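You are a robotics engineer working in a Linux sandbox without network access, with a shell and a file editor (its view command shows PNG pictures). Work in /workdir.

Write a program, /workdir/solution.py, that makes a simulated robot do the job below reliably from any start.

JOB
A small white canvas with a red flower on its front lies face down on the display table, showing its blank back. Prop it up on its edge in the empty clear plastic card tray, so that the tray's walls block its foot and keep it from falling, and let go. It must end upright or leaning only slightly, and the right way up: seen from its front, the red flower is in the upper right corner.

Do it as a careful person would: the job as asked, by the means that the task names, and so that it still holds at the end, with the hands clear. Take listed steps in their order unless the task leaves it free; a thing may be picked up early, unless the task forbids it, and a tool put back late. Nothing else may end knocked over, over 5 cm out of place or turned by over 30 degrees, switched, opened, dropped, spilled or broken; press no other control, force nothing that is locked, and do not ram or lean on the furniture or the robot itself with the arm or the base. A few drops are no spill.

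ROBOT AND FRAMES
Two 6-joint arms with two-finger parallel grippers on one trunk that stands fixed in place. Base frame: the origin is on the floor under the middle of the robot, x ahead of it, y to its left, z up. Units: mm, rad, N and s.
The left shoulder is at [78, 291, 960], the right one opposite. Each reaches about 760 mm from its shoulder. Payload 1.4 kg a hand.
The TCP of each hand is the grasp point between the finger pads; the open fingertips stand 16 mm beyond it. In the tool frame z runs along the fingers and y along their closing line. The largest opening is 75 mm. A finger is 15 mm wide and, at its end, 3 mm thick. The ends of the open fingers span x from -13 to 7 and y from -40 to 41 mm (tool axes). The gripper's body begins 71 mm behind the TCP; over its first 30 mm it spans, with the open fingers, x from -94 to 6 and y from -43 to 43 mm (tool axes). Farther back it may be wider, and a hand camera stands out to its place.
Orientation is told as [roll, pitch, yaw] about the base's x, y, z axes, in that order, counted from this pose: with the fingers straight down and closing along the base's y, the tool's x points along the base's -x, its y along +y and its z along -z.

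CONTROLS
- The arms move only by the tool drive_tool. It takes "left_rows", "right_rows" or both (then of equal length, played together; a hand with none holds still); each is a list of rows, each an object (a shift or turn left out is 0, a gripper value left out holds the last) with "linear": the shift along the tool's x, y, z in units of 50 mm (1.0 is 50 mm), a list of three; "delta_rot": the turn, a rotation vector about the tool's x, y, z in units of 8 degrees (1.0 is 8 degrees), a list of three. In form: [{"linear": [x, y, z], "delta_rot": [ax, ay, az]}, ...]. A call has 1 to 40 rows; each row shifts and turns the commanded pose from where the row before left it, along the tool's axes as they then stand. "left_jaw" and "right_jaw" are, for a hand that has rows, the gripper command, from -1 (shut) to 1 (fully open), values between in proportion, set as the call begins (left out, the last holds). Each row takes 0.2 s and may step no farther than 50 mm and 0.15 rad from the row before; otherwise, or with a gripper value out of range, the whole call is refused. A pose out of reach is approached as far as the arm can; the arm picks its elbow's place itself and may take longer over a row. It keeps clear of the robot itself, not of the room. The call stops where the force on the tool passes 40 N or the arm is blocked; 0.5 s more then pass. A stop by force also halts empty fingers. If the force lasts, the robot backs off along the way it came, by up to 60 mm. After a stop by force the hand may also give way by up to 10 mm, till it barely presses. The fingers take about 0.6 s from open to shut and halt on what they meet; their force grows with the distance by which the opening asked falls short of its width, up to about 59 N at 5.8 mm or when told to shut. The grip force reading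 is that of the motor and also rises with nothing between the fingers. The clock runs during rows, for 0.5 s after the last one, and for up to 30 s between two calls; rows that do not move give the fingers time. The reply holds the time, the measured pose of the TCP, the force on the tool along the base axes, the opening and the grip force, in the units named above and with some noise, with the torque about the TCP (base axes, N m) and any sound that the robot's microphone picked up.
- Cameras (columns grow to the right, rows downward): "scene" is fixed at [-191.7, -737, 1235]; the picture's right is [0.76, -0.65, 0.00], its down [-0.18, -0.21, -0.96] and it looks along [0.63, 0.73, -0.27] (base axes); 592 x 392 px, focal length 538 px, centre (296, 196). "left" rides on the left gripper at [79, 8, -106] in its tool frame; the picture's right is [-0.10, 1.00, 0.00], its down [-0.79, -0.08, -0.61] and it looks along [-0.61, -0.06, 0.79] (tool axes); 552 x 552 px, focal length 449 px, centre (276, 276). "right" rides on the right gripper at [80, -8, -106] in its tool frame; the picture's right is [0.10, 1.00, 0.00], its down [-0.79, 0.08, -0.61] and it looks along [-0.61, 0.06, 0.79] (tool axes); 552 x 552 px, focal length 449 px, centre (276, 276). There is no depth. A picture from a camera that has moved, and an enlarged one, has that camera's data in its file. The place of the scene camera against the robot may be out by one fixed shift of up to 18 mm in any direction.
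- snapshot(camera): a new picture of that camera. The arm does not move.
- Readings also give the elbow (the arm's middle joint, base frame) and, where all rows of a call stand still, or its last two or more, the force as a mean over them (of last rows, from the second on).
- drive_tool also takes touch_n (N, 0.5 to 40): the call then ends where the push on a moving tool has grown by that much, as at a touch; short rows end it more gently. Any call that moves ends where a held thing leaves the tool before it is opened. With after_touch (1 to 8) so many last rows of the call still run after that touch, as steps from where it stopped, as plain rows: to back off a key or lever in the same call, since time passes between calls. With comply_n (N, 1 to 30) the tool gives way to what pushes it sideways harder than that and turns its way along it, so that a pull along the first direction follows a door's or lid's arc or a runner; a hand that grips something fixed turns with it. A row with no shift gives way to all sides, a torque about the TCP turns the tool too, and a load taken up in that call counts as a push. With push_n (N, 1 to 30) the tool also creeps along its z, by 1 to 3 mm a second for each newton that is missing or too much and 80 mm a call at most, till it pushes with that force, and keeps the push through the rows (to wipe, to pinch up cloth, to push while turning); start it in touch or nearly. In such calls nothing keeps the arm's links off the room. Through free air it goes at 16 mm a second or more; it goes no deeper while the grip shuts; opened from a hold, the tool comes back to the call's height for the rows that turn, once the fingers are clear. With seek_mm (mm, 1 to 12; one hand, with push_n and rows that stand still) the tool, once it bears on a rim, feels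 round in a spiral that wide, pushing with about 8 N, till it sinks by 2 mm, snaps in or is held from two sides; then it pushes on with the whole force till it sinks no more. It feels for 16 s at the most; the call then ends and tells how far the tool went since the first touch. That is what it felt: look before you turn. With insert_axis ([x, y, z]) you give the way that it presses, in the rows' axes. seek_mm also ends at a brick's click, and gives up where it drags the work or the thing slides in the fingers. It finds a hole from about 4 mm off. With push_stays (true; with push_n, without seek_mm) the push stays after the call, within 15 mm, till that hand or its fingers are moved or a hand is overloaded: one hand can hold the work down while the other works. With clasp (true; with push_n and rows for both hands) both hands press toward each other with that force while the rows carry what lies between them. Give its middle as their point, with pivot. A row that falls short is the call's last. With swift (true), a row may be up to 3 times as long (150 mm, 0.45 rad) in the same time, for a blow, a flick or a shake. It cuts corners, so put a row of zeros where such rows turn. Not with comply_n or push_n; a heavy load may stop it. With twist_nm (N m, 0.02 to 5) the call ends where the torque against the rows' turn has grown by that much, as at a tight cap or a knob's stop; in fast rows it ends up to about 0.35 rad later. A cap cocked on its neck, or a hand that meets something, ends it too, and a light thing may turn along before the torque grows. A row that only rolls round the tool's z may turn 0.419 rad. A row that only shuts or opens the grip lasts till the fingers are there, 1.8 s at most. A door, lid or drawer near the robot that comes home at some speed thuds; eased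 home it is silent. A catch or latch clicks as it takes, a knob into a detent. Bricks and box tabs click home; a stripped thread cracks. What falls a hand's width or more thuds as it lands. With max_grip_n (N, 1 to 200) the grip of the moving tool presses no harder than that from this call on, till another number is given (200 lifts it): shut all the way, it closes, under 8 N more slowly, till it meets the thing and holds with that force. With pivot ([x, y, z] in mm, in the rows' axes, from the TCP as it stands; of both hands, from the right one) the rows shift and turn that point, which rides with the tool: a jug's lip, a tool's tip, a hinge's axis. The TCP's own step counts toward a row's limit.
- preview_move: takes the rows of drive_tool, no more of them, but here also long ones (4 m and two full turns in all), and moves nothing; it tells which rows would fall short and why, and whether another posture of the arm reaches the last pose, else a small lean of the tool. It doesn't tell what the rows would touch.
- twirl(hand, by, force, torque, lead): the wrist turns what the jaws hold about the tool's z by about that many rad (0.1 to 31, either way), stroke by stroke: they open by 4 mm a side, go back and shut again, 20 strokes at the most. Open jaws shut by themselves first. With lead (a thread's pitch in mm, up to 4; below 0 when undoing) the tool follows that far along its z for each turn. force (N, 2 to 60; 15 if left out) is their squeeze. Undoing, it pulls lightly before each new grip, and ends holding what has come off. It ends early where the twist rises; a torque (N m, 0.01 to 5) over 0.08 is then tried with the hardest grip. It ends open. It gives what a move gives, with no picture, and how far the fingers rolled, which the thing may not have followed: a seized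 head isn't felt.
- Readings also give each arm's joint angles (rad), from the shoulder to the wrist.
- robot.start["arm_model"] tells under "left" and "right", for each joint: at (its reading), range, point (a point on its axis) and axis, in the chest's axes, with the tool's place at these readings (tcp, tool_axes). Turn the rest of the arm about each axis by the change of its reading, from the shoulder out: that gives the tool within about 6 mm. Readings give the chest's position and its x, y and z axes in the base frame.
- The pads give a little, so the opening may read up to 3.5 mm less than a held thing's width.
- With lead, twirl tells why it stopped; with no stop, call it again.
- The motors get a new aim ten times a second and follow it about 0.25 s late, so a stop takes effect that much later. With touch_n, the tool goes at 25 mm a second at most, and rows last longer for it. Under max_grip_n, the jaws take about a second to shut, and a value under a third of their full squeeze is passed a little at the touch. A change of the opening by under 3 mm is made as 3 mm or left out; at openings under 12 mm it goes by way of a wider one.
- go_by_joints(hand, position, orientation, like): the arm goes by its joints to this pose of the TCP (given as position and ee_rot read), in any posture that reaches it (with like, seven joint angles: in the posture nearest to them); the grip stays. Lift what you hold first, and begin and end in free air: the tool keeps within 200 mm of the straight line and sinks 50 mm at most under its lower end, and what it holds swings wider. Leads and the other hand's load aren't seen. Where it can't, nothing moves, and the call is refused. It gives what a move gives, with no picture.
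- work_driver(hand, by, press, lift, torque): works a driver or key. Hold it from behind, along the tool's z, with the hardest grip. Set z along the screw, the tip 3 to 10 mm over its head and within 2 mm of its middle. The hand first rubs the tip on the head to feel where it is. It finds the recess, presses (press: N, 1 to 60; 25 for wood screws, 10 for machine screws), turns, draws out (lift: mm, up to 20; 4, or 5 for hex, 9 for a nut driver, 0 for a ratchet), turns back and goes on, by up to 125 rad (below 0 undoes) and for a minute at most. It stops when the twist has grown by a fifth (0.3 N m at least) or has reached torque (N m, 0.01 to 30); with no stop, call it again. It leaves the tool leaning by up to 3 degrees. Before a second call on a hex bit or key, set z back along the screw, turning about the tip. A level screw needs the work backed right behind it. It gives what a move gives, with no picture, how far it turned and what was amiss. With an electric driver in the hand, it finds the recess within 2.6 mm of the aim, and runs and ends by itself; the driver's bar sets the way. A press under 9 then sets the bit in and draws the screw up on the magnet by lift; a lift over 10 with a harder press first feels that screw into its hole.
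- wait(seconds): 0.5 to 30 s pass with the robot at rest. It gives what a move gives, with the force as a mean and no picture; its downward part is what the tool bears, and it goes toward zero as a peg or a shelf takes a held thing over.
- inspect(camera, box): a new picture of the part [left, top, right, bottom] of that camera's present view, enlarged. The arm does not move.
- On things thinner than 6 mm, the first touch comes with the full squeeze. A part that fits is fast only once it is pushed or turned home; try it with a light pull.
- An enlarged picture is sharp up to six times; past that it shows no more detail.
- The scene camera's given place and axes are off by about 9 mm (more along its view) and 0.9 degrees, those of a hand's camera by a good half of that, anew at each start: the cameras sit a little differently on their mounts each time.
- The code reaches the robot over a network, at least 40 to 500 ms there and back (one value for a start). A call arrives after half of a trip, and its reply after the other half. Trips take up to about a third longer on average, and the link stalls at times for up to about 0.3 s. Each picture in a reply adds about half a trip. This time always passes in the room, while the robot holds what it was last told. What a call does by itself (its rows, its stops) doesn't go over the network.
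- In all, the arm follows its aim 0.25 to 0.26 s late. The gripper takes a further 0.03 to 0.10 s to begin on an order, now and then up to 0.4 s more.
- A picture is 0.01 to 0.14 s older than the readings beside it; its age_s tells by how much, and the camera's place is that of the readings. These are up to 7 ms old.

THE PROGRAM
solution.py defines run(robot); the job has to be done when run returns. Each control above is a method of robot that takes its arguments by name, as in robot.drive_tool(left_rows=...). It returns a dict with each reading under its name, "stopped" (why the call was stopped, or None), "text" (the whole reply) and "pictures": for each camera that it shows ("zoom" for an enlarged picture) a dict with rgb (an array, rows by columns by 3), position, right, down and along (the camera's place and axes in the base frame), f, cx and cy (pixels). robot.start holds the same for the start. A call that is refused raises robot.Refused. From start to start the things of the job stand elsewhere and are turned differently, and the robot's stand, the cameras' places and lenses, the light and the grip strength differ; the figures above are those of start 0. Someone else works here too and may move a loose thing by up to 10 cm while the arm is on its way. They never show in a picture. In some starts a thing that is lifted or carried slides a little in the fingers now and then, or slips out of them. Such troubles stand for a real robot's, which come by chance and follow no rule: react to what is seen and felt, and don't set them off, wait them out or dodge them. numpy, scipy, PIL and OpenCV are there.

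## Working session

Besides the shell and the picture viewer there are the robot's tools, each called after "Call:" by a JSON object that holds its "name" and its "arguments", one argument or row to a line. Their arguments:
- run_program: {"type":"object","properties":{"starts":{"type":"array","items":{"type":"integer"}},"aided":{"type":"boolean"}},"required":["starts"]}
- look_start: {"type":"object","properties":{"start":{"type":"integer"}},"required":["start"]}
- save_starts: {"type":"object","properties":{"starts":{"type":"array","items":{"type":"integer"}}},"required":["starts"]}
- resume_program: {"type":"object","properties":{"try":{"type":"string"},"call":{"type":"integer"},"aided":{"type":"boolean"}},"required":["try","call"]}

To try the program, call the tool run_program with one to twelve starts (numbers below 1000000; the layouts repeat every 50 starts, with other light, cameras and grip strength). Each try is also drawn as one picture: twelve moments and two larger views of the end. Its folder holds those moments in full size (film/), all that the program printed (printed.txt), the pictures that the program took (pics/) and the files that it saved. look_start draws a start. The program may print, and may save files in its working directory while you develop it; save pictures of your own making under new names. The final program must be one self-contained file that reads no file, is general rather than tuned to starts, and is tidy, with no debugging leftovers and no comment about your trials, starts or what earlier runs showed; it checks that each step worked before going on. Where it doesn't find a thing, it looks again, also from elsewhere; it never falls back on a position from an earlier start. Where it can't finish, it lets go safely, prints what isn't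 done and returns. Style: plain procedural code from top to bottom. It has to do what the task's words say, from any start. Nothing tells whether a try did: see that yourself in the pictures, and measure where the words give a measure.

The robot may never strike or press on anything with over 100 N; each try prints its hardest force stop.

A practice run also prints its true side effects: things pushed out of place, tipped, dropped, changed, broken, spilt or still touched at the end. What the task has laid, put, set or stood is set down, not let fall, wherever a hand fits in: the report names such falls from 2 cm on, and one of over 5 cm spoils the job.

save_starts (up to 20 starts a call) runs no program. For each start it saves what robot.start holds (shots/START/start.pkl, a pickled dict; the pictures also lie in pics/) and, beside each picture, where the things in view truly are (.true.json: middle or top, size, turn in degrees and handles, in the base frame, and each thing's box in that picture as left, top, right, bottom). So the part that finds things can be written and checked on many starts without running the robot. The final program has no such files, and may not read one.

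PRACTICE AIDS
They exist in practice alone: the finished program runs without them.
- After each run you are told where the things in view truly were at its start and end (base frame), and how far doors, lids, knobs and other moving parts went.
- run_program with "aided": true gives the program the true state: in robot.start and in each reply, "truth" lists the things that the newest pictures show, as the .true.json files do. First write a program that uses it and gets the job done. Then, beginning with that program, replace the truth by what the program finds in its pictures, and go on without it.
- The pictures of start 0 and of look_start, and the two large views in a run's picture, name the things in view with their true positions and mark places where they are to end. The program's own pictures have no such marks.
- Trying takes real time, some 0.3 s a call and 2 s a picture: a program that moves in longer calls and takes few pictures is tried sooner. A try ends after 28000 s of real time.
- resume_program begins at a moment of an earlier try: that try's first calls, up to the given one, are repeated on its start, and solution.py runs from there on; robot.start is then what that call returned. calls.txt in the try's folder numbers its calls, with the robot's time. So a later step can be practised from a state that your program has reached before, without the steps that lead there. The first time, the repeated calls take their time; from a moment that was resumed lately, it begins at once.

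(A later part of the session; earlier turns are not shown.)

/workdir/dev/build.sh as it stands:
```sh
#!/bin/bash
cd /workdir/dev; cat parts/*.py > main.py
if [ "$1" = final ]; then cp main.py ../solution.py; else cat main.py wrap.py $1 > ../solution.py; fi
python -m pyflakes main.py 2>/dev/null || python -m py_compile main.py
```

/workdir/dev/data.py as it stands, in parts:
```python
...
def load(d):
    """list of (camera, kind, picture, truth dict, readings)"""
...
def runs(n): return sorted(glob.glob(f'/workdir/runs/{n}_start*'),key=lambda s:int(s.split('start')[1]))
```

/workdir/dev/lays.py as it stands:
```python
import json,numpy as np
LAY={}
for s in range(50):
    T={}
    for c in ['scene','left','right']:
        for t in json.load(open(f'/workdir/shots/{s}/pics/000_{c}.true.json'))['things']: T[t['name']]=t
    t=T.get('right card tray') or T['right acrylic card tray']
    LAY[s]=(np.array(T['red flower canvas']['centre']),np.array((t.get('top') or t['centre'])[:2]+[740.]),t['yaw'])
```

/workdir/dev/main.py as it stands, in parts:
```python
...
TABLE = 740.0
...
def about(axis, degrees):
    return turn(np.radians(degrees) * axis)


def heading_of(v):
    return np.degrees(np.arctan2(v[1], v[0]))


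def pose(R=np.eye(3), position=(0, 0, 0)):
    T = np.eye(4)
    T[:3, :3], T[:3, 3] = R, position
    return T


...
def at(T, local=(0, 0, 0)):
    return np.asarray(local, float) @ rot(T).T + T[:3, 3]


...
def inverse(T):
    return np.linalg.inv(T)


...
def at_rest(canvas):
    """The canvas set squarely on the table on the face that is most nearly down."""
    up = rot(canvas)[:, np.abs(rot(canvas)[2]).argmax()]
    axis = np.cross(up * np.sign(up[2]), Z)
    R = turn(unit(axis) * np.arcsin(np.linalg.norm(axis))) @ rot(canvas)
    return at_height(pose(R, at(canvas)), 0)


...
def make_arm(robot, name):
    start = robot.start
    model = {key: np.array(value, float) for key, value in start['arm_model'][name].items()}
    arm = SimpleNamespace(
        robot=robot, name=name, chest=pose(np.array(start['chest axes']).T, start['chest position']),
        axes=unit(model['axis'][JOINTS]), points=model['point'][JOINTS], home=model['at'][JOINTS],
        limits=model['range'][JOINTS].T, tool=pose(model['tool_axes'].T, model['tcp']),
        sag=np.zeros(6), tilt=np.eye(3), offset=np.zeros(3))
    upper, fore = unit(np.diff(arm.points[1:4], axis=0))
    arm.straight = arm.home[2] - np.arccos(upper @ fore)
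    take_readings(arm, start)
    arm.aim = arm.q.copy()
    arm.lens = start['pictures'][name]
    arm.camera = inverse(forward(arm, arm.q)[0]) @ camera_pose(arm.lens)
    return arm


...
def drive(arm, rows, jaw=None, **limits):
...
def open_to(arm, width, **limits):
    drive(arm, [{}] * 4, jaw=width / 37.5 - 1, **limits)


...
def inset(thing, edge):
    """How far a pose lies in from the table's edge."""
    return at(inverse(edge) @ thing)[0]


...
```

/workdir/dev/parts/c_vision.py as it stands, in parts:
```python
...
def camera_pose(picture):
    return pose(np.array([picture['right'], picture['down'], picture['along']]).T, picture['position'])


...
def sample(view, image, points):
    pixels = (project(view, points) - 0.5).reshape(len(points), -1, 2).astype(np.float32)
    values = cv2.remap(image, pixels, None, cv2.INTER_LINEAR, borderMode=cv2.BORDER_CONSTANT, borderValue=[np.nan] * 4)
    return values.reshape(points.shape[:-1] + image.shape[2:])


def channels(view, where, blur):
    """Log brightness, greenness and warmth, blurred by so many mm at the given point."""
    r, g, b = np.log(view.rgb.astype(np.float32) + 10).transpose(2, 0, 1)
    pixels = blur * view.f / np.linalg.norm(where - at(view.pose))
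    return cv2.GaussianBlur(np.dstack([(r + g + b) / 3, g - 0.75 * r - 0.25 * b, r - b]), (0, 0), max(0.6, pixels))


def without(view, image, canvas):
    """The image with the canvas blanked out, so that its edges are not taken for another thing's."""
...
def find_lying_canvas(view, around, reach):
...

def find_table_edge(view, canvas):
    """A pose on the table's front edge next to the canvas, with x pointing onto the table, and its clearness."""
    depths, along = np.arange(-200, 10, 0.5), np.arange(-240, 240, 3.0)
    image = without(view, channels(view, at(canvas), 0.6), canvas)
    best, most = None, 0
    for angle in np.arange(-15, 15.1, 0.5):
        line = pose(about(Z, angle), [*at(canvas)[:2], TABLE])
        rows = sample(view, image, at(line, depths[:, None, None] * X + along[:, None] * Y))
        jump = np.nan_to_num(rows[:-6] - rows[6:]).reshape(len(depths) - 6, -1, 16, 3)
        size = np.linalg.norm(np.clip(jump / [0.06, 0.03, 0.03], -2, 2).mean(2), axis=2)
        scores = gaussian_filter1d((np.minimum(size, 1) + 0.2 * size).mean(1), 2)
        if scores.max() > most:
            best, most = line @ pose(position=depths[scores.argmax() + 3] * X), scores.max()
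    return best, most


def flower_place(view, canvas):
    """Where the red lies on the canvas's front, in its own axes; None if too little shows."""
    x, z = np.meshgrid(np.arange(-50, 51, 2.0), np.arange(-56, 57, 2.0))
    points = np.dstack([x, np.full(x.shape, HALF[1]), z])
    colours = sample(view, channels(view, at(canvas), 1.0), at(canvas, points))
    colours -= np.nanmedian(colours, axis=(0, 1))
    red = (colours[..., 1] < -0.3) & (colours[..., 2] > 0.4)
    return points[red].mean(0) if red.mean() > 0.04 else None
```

View /workdir/start0/pics/000_scene.png

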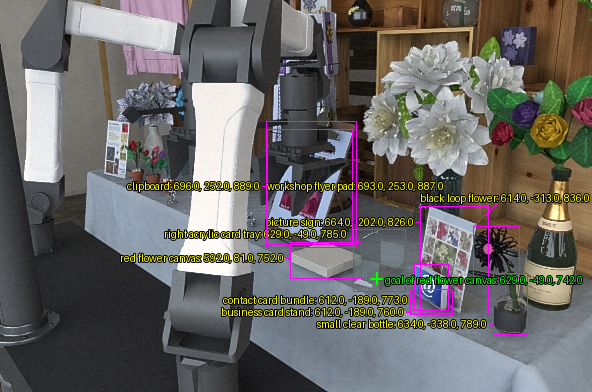

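View /workdir/runs/012_start1/film.png

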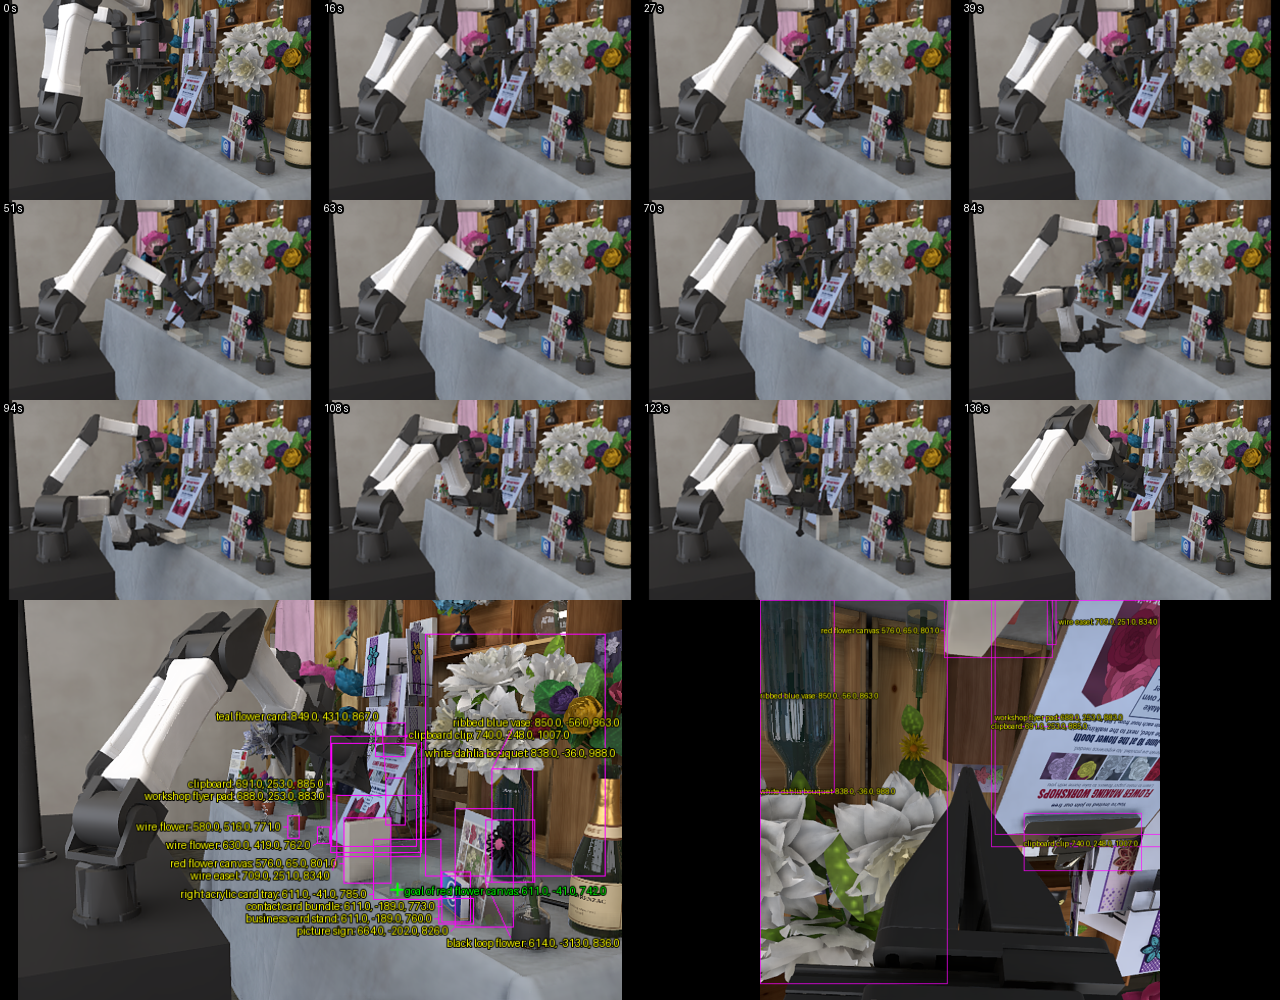

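```bash
cd /workdir; cat runs/012_start1/trace.txt | cut -c1-200 | tail -n +91; cd dev; python - <<'E'
from lays import LAY
for s,(c,t,y) in LAY.items(): print(s,c[:2].astype(int).tolist(),(t-c)[:2].astype(int).tolist(),int(y),end=' | ')
E
cat /workdir/shots/1/pics/000_scene.true.json | python -c "
import json,sys
for t in json.load(sys.stdin)['things']: print({k:v for k,v in t.items() if k!='box'})"
```

```text
 63 113.2   FIT C [595.9 63.8 806.4 hx14.6 upz+ t3.8] score 1.23 moved 8.8/3.7 |  C=[593, 71, 809] y-166.0 t9 T=[611, -41, 785] y10.0 t0
 64 114.5   go r [585.3  58.5 874.1] err [-2.4 -0.8 -3.8] 0.7deg spare 26 w24.4  C=[593, 67, 813] y-167.0 t6
 65 115.5   go r [585.3  58.5 874.1] err [-1.2 -2.6 -5.5] 1.5deg spare 26 w24.4  C=[594, 65, 812] y-167.0 t6
 66 116.5   go r [585.3  58.5 874.1] err [ 0.8 -0.9  0. ] 0.3deg spare 26 w24.4  C=[597, 68, 817] y-167.0 t5
 67 116.5   FIT C [599.3 61.8 818.3 hx13.6 upz+ t5.2] score 1.14 moved 3.4/5.3 |  C=[597, 68, 817] y-167.0 t5 T=[611, -41, 785] y10.0 t0
 68 117.9   go r [585.2  58.5 870.9] err [-0.5  0.7 -0.6] 0.3deg spare 27 w24.4  C=[595, 68, 813] y-167.0 t0
 69 117.9   FIT C [597.4 61.5 813.6 hx15.3 upz+ t0.3] score 1.50 moved 1.6/1.3 |  C=[595, 68, 813] y-167.0 t0 T=[611, -41, 785] y10.0 t0
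 69 117.9   flower [-7.6 12.5 25.5]
 69 117.9   > set_down
 70 119.9    go r [586.7  58.9 854.8] err [0.  0.1 2.7] 0.6deg spare 26 w24.4  C=[598, 68, 801] y-168.0 t1
 71 119.9    FIT C [600.8 61.2 802.0 hx13.4 upz+ t0.3] score 1.55 moved 2.5/0.6 |  C=[598, 68, 801] y-168.0 t1 T=[611, -41, 785] y10.0 t0
 71 119.9  > plan_placing
 71 119.9   chose (0, 0, 0, 25)
 71 119.9  > take_again
 72 122.6   jaw r 52 -> 52.5  C=[598, 68, 801] y-168.0 t0
 73 125.0   go r [571.4  53.7 846.8] err [4.  1.  8.4] 1.4deg spare 24 w52.5  C=[598, 68, 801] y-168.0 t0
 74 126.5   go r [571.4  53.7 846.8] err [ 0.3  1.5 -1.7] 0.6deg spare 24 w52.5  C=[598, 68, 801] y-168.0 t0
 75 127.7   go r [571.4  53.7 846.8] err [-1.3 -2.3 -3.7] 0.8deg spare 24 w52.5  C=[598, 68, 801] y-168.0 t0
 76 128.8   go r [571.4  53.7 846.8] err [0.4 1.4 1.4] 0.2deg spare 24 w52.5  C=[598, 68, 801] y-168.0 t0
 77 129.8   go r [571.4  53.7 846.8] err [0.4 0.9 1.1] 0.5deg spare 24 w52.5  C=[598, 68, 801] y-168.0 t0
 78 132.2   jaw r 0 -> 24.4  C=[598, 68, 801] y-168.0 t1
 79 133.6  > set_into_tray
 80 135.6   !! stopped in row 5 (right hand): the held thing left the tool; the commanded pose is now the measured one {}
 80 135.6  Traceback (most recent call last):
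  File "solution.py", line 769, in run
    try: _run(_Proxy(robot))
         ~~~~^^^^^^^^^^^^^^^
  File "solution.py", line 705, in run
    set_into_tray(right, left, new_grip, tray, way)
    ~~~~~~~~~~~~~^^^^^^^^^^^^^^^^^^^^^^^^^^^^^^^^^^
  File "solution.py", line 748, in w
    try: r = f(*a, **k)
             ~^^^^^^^^^
  File "solution.py", line 683, in set_into_tray
    go(arm, *[between(lifted, over, share) @ inverse(grip) for share in np.linspace(0, 1, 5)], pace=20)
    ~~^^^^^^^^^^^^^^^^^^^^^^^^^^^^^^^^^^^^^^^^^^^^^^^^^^^^^^^^^^^^^^^^^^^^^^^^^^^^^^^^^^^^^^^^^^^^^^^^^
  File "solution.py", line 748, in w
    try: r = f(*a, **k)
             ~^^^^^^^^^
  File "solution.py", line 236, in go
    drive(arm, rows + [{}])
    ~~~~~^^^^^^^^^^^^^^^^^^
  File "solution.py", line 211, in drive
    raise Setback(f'the {arm.name} arm was stopped: {reply["stopped"]}')
<run_path>.Setback: the right arm was stopped: stopped in row 5 (right hand): the held thing left the tool; the commanded pose is now the measured one

 80 135.6  end cpu 8.011248671  C=[576, 65, 801] y-170.0 t0 T=[611, -41, 785] y10.0 t0
0 [592, 81] [37, -130] 13 | 1 [593, 81] [15, -116] 9 | 2 [643, 81] [13, -127] 158 | 3 [592, -19] [19, -147] -167 | 4 [643, 31] [23, -133] 145 | 5 [643, 31] [-3, -136] 88 | 6 [643, 81] [43, -145] -160 | 7 [593, 31] [7, -136] 144 | 8 [593, 31] [48, -140] 177 | 9 [643, 31] [31, -142] 7 | 10 [592, -19] [10, -137] 162 | 11 [592, -19] [69, -135] 90 | 12 [643, 31] [20, -125] 2 | 13 [593, 31] [22, -142] 170 | 14 [643, 31] [18, -164] 1 | 15 [593, 31] [19, -125] 166 | 16 [643, 81] [36, -141] -149 | 17 [592, -19] [30, -130] -19 | 18 [593, 81] [45, -133] -4 | 19 [593, 31] [41, -156] -174 | 20 [593, 31] [40, -120] -3 | 21 [593, 31] [41, -141] 151 | 22 [593, 31] [9, -143] 8 | 23 [593, 31] [14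, -128] 178 | 24 [593, 31] [26, -123] -10 | 25 [642, 81] [109, -91] 1 | 26 [593, 31] [13, -143] 157 | 27 [593, 31] [29, -129] 8 | 28 [593, 31] [36, -135] 92 | 29 [643, 31] [11, -137] 170 | 30 [593, 81] [37, -145] 4 | 31 [643, 31] [25, -150] -14 | 32 [592, -19] [37, -143] 160 | 33 [642, -19] [109, -91] 1 | 34 [642, 31] [109, -91] 1 | 35 [592, 81] [109, -91] 1 | 36 [592, -19] [109, -91] 1 | 37 [592, 31] [109, -91] 1 | 38 [642, -19] [109, -91] 1 | 39 [642, 31] [109, -91] 1 | 40 [592, 81] [109, -91] 1 | 41 [592, -19] [109, -91] 1 | 42 [592, 31] [109, -91] 1 | 43 [642, 31] [109, -91] 1 | 44 [592, 81] [109, -91] 1 | 45 [592, -19] [109, -91] 1 | 46 [592, 31] [109, -91] 1 | 47 [592, 31] [109, -91] 1 | 48 [592, 31] [109, -91] 1 | 49 [592, 31] [109, -91] 1 | {'name': 'red flower canvas', 'centre': [593.0, 81.0, 752.0], 'size': [108.0, 25.0, 122.0], 'yaw': 180.0, 'tilt': 90, 'foot_top_z': [740.0, 765.0]}
{'name': 'right card tray', 'top': [608.0, -35.0, 742.0], 'size': [110.0, 54.0], 'yaw': 9.0}
{'name': 'black loop flower', 'centre': [614.0, -313.0, 836.0], 'size': [82.0, 64.0, 179.0], 'yaw': -89.0, 'tilt': 3, 'foot_top_z': [744.0, 927.0]}
{'name': 'contact card bundle', 'centre': [611.0, -189.0, 773.0], 'size': [78.0, 14.0, 62.0], 'yaw': -104.0, 'tilt': 0, 'foot_top_z': [742.0, 804.0]}
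{'name': 'right acrylic card tray', 'centre': [608.0, -35.0, 785.0], 'size': [120.0, 62.0, 90.0], 'yaw': 9.0, 'tilt': 0, 'foot_top_z': [740.0, 830.0]}
{'name': 'picture sign', 'centre': [664.0, -202.0, 826.0], 'size': [128.0, 77.0, 171.0], 'yaw': -104.0, 'tilt': 0, 'foot_top_z': [740.0, 911.0]}
{'name': 'business card stand', 'centre': [611.0, -189.0, 760.0], 'size': [90.0, 24.0, 40.0], 'yaw': -104.0, 'tilt': 0, 'foot_top_z': [740.0, 780.0]}
{'name': 'workshop flyer pad', 'centre': [693.0, 252.0, 887.0], 'size': [216.0, 1.0, 279.0], 'yaw': -95.0, 'tilt': 23, 'foot_top_z': [759.0, 1016.0]}
{'name': 'clipboard', 'centre': [697.0, 252.0, 889.0], 'size': [225.0, 3.0, 315.0], 'yaw': -95.0, 'tilt': 23, 'foot_top_z': [744.0, 1035.0]}
{'name': 'small clear bottle', 'centre': [634.0, -338.0, 789.0], 'size': [52.0, 52.0, 98.0], 'yaw': -90.0, 'tilt': 0, 'foot_top_z': [740.0, 838.0]}
```

```bash
cd /workdir/dev; python - <<'E'
import re
s=open('parts/c_vision.py').read()
old=s[s.index('def find_table_edge'):s.index('def flower_place')]
new='''def find_table_edge(view, canvas, guess, reach, swing):
    """The table's front edge next to the canvas, as a pose with x pointing onto the table.

    Folds of the hanging cloth show nearer to the camera than the edge, so the farther line is preferred.
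    """
    depths, along = np.arange(-reach, reach, 0.5), np.arange(-240, 240, 3.0)
    image = without(view, channels(view, at(canvas), 0.6), canvas)
    beside = guess @ pose(position=at(inverse(guess) @ canvas) * Y)
    best, most = None, -1
    for angle in np.arange(-swing, swing + 0.1, 0.5):
        line = beside @ pose(about(Z, angle))
        rows = sample(view, image, at(line, depths[:, None, None] * X + along[:, None] * Y))
        jump = np.nan_to_num(rows[:-6] - rows[6:]).reshape(len(depths) - 6, -1, 16, 3)
        size = np.linalg.norm(np.clip(jump / [0.06, 0.03, 0.03], -2, 2).mean(2), axis=2)
        scores = gaussian_filter1d((np.minimum(size, 1) + 0.2 * size).mean(1), 2) + 0.0015 * depths[3:-3]
        if scores.max() > most:
            best, most = line @ pose(position=depths[scores.argmax() + 3] * X), scores.max()
    return best


'''
s=s.replace(old,new)
open('parts/c_vision.py','w').write(s)
s=open('parts/b_arms.py').read()
s=s.replace("drive(arm, [{}] * 4, jaw=width / 37.5 - 1, **limits)","drive(arm, [{}] * 2, jaw=width / 37.5 - 1, **limits)")
s=s.replace("sag=np.zeros(6), tilt=np.eye(3), offset=np.zeros(3))","sag=np.zeros(6), tilt=np.eye(3), offset=np.zeros(3), grip=None, spot=None)")
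open('parts/b_arms.py','w').write(s)
E
./build.sh; cat > t6.py <<'E'
from main import *; import data,pickle,time
np.set_printoptions(precision=1,suppress=True,linewidth=200)
for d in data.runs('011'):
    D=data.load(d); o=d[-4:]
    for i in range(len(D)):
        if D[i][1]!='snap': continue
        p=D[i][2]; v=SimpleNamespace(rgb=p['rgb'],pose=camera_pose(p),f=p['f'],centre=np.array([p['cx'],p['cy']]))
        c,s=find_lying_canvas(v,np.array([630,0,750.]),220); v.pose=at_rest(c)@inverse(c)@v.pose; c=at_rest(c)
        E=find_table_edge(v,c,pose(position=[at(c)[0]-90,0,TABLE]),100,15); o+=f' |{D[i][0][0]} {s:.2f} in {inset(c,E):.1f} a {heading_of(E[:3,0])-heading_of(c[:3,0]):.1f}'
    print(o)
E
python t6.py; cat feas.py | head -50
```

```text
art1 |l 1.95 in 42.5 a -0.0 |r 1.96 in 43.0 a -0.3 |l 0.87 in 68.3 a -19.0
art2 |l 1.93 in 42.5 a -0.2 |r 1.97 in 43.5 a 0.1 |l 1.80 in 43.4 a 0.3
art3 |l 1.87 in 42.5 a -0.0 |r 1.85 in 42.5 a 0.2 |l 0.65 in -8.7 a -14.7
art4 |l 1.88 in 42.9 a -0.1 |r 1.96 in 43.0 a -0.1 |l 1.84 in 43.4 a 0.3
art5 |l 1.87 in 43.0 a -0.2 |r 1.94 in 43.0 a 0.1 |l 1.97 in 43.0 a 0.0
art7 |l 1.90 in -10.1 a -13.2 |r 1.99 in 43.0 a 0.1 |l 1.99 in 42.5 a -0.2
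rt11 |l 1.86 in 43.0 a 0.1 |r 1.87 in 42.8 a -0.1 |l 0.59 in -8.3 a -12.0
rt16 |l 1.91 in 41.9 a -0.2 |r 1.94 in 43.5 a 0.2 |l 0.75 in -4.1 a 79.2
rt21 |l 1.90 in -10.9 a -16.5 |r 1.88 in 42.8 a -0.2 |l 0.62 in -8.2 a 78.3
rt25 |l 1.96 in 42.4 a -0.7 |r 1.96 in 43.0 a -0.2 |l 0.83 in -0.3 a 23.5
rt33 |l 1.85 in 42.5 a -0.4 |r 1.88 in 42.5 a -0.3 |l 1.77 in 151.6 a 12.5
rt37 |l 1.86 in 41.9 a -0.6 |r 1.83 in 42.5 a -0.6 |l 1.77 in 49.9 a 91.2
from aik import *
from lays import LAY
def place(tray,yaw,end,phi,up):
    a=np.radians(yaw+180*end); u=np.array([np.cos(a),np.sin(a),0]); Z=np.array([0,0,1.]); p=np.radians(phi)
    z=u*np.cos(p)-Z*np.sin(p); x=-u*np.sin(p)-Z*np.cos(p)
    R=np.c_[x,np.cross(z,x),z]
    return tray-u*(54-16)+Z*(2+122-17+up),R
seen=set()
for s,(c,t,yaw) in LAY.items():
    k=(tuple(t),yaw)
    if k in seen: continue
    seen.add(k); o=f'{s:2d} {t[:2]} {yaw:5.0f}'
    for h in('left','right'):
        for end in(0,1):
            ok=[phi for phi in range(0,95,5) if min(margin(h,*place(t,yaw,end,phi,u)) for u in(0,75))>5]
            if ok: o+=f' | {h[0]} hd{(yaw+180*end+180)%360-180:.0f} {ok[0]}..{ok[-1]}'
    print(o)
for c in [(592,81),(592,31),(592,-19),(642,81),(642,31),(642,-19)]:
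    for h in('left','right'):
        ok=[]
        for hd in range(-60,65,5):
            p=np.radians(hd); z=np.array([np.cos(p),np.sin(p),0]); x=np.array([np.sin(p),-np.cos(p),0])
            R=np.c_[x,np.cross(z,x),z]; P=np.array([c[0]-38-38,c[1]+44,752])
            if min(margin(h,P,R),margin(h,P-60*z,R))>5: ok.append(hd)
        print(c,h,ok[:1],ok[-1:])
```

```bash
cd /workdir/dev; cat > t7.py <<'E'
from main import *; import data,pickle,time
ims=[]
for n,i in ((7,0),(21,0),(37,0),(7,1),(33,2),(4,2),(5,2),(2,2)):
    D=[d for d in data.load(f'/workdir/runs/011_start{n}') if d[1]=='snap']
    p=D[i][2]; v=SimpleNamespace(rgb=p['rgb'],pose=camera_pose(p),f=p['f'],centre=np.array([p['cx'],p['cy']]))
    c,s=find_lying_canvas(v,np.array([630,0,750.]),220); v.pose=at_rest(c)@inverse(c)@v.pose; c=at_rest(c)
    line=pose(about(Z,heading_of(c[:3,0])),[*at(c)[:2],TABLE])
    d,a=np.arange(60,-200,-1.),np.arange(300,-300,-1.)
    im=np.nan_to_num(sample(v,v.rgb.astype(np.float32),at(line,d[:,None,None]*X+a[:,None]*Y)))
    im=np.clip((im-np.median(im[im>0]))*2+128,0,255).astype(np.uint8); im[102,:12]=(255,0,0)
    ims.append(im)
cv2.imwrite('/tmp/a.png',np.vstack([np.hstack(ims[i:i+2]) for i in range(0,8,2)])[...,::-1])
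E
python t7.py
```

```text
(no output)
```

View /tmp/a.png

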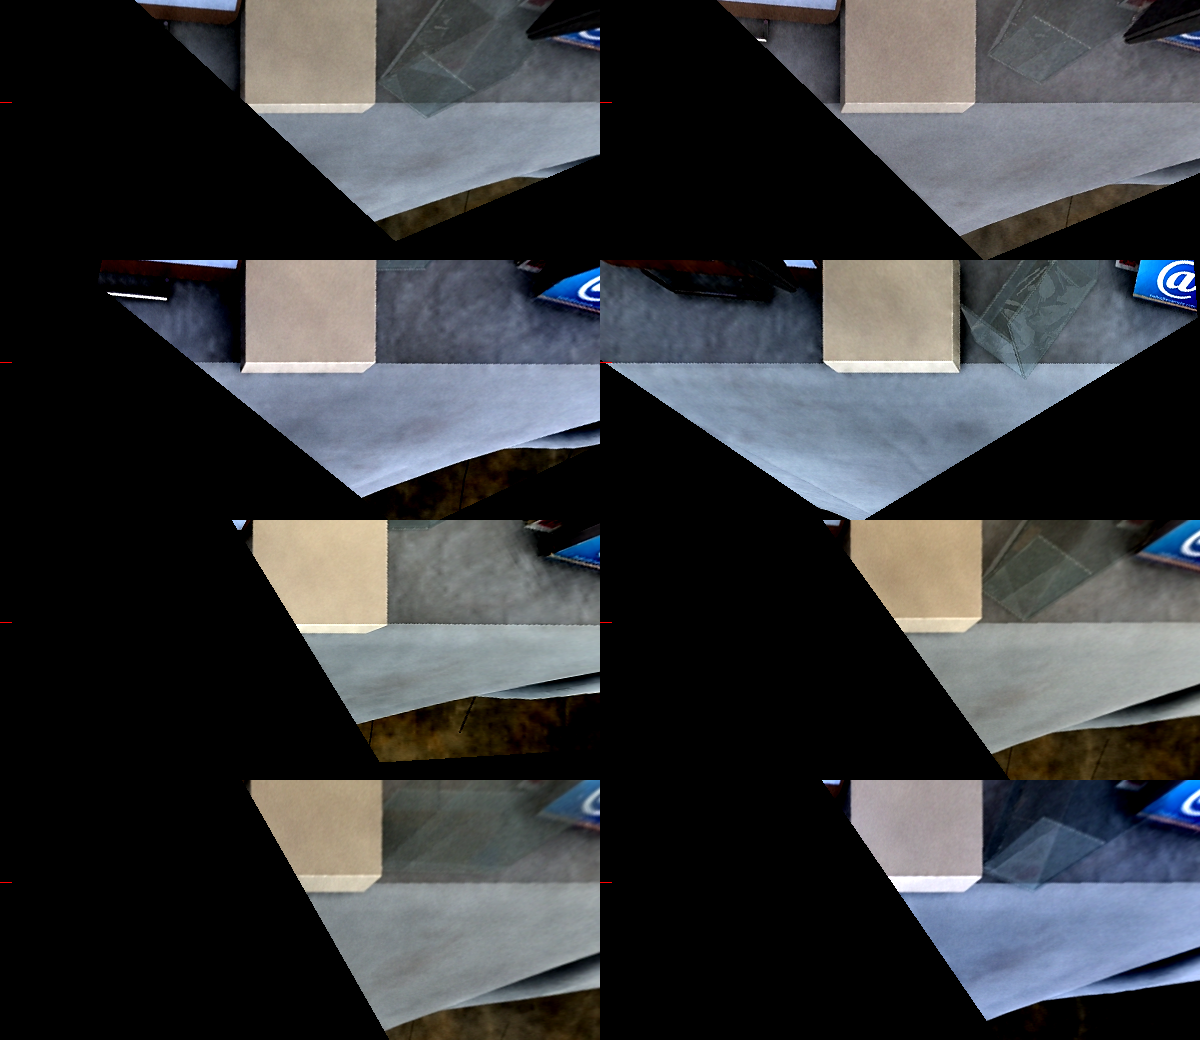

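```bash
cd /workdir/dev; python - <<'E'
s=open('parts/c_vision.py').read()
old=s[s.index('def find_table_edge'):s.index('def flower_place')]
new='''def find_table_edge(view, canvas, guess, reach, swing):
    """The table's front edge, a mild step in smooth cloth, as a pose with x pointing onto the table."""
    depths, along = np.arange(-reach - 10, reach + 10, 0.5), np.arange(-240, 240, 3.0)
    image = without(view, channels(view, at(canvas), 0.6), canvas)
    beside = guess @ pose(position=at(inverse(guess) @ canvas) * Y)
    best, most = None, 0.08
    for angle in np.arange(-swing, swing + 0.1, 0.5):
        line = beside @ pose(about(Z, angle))
        rows = sample(view, image, at(line, depths[:, None, None] * X + along[:, None] * Y))
        jump = np.nan_to_num(rows[:-6] - rows[6:]).reshape(len(depths) - 6, -1, 16, 3)
        size = np.linalg.norm(np.clip(jump / [0.06, 0.03, 0.03], -2, 2).mean(2), axis=2)
        size = np.minimum(size, 1) + 0.2 * size
        mild = np.abs(jump[..., 0]).mean(2) < 0.5
        scores = gaussian_filter1d(((size - gaussian_filter1d(size, 24, axis=0)) * mild).mean(1), 2)
        if scores.max() > most:
            best, most = line @ pose(position=depths[scores.argmax() + 3] * X), scores.max()
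    return best, most


'''
s=s.replace(old,new)
open('parts/c_vision.py','w').write(s)
s=open('t6.py').read()
s=s.replace("E=find_table_edge","E,k=find_table_edge").replace("100,15); o+=f' |{D[i][0][0]} {s:.2f} in {inset(c,E):.1f} a {heading_of(E[:3,0])-heading_of(c[:3,0]):.1f}'","100,15)\n        if s>1.5: o+=f' |{D[i][0][0]} {s:.2f} in {inset(c,E):.1f} a {heading_of(E[:3,0])-heading_of(c[:3,0]):.1f} {k:.2f}'")
s+='''
L=pickle.load(open('../runs/012_start1/log.pkl','rb'))
for e in L:
    if e[0]=='edge' or e[0]=='fit' and e[1] in(35,39):
        v=e[2] if e[0]=='edge' else e[3]; c=e[4] if e[0]=='edge' else e[4][0]
        c,s=find_lying_canvas(v,at(c),120); ch=at_rest(c)@inverse(c); v.pose=ch@v.pose; c=at_rest(c)
        t=time.time(); E,k=find_table_edge(v,c,pose(position=[at(c)[0]-90,0,TABLE]),100,15); print(e[1],round(s,2),round(heading_of(c[:3,0]),1),'inset',round(inset(c,E),1),'true',e[-1]['C']['centre'][0]-550.5,round(heading_of(E[:3,0]),1),round(k,2),round(time.time()-t,1))
'''
open('t6.py','w').write(s)
E
./build.sh; python t6.py
```

```text
art1 |l 1.95 in 42.5 a -0.0 0.31 |r 1.96 in 43.0 a -0.3 0.63
art2 |l 1.93 in 43.0 a -0.2 0.47 |r 1.97 in 43.5 a 0.1 0.66 |l 1.80 in 43.4 a 0.3 0.33
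art3 |l 1.87 in 42.5 a -0.0 0.48 |r 1.85 in 42.5 a 0.2 0.55
art4 |l 1.88 in 42.9 a -0.1 0.53 |r 1.96 in 43.0 a -0.1 0.70 |l 1.84 in 43.4 a 0.3 0.37
art5 |l 1.87 in 43.0 a -0.2 0.52 |r 1.94 in 43.0 a 0.1 0.63 |l 1.97 in 43.0 a 0.0 0.33
art7 |l 1.90 in 42.0 a -0.2 0.32 |r 1.99 in 43.0 a 0.1 0.66 |l 1.99 in 44.0 a 0.3 0.33
rt11 |l 1.86 in 43.0 a 0.1 0.51 |r 1.87 in 42.8 a -0.1 0.62
rt16 |l 1.91 in 41.9 a -0.2 0.36 |r 1.94 in 43.5 a 0.2 0.68
rt21 |l 1.90 in 42.4 a 0.0 0.37 |r 1.88 in 42.8 a -0.2 0.57
rt25 |l 1.96 in 42.4 a -0.7 0.44 |r 1.96 in 43.0 a -0.2 0.69
rt33 |l 1.85 in 42.5 a -0.4 0.49 |r 1.88 in 42.5 a -0.3 0.64 |l 1.77 in 42.5 a -0.5 0.28
rt37 |l 1.86 in 41.9 a -0.6 0.49 |r 1.83 in 43.0 a -0.6 0.52 |l 1.77 in 49.9 a 91.2 0.37
5 1.98 1.6 inset 43.0 true 42.5 1.5 0.42 0.4
20 2.0 1.5 inset 43.5 true 42.5 1.5 0.41 0.4
33 1.98 14.0 inset 3.5 true 2.5 1.0 0.38 0.4
35 2.0 13.8 inset 68.6 true 2.5 10.0 0.67 0.4
39 1.71 12.7 inset 3.5 true 2.5 0.5 0.3 0.4
```

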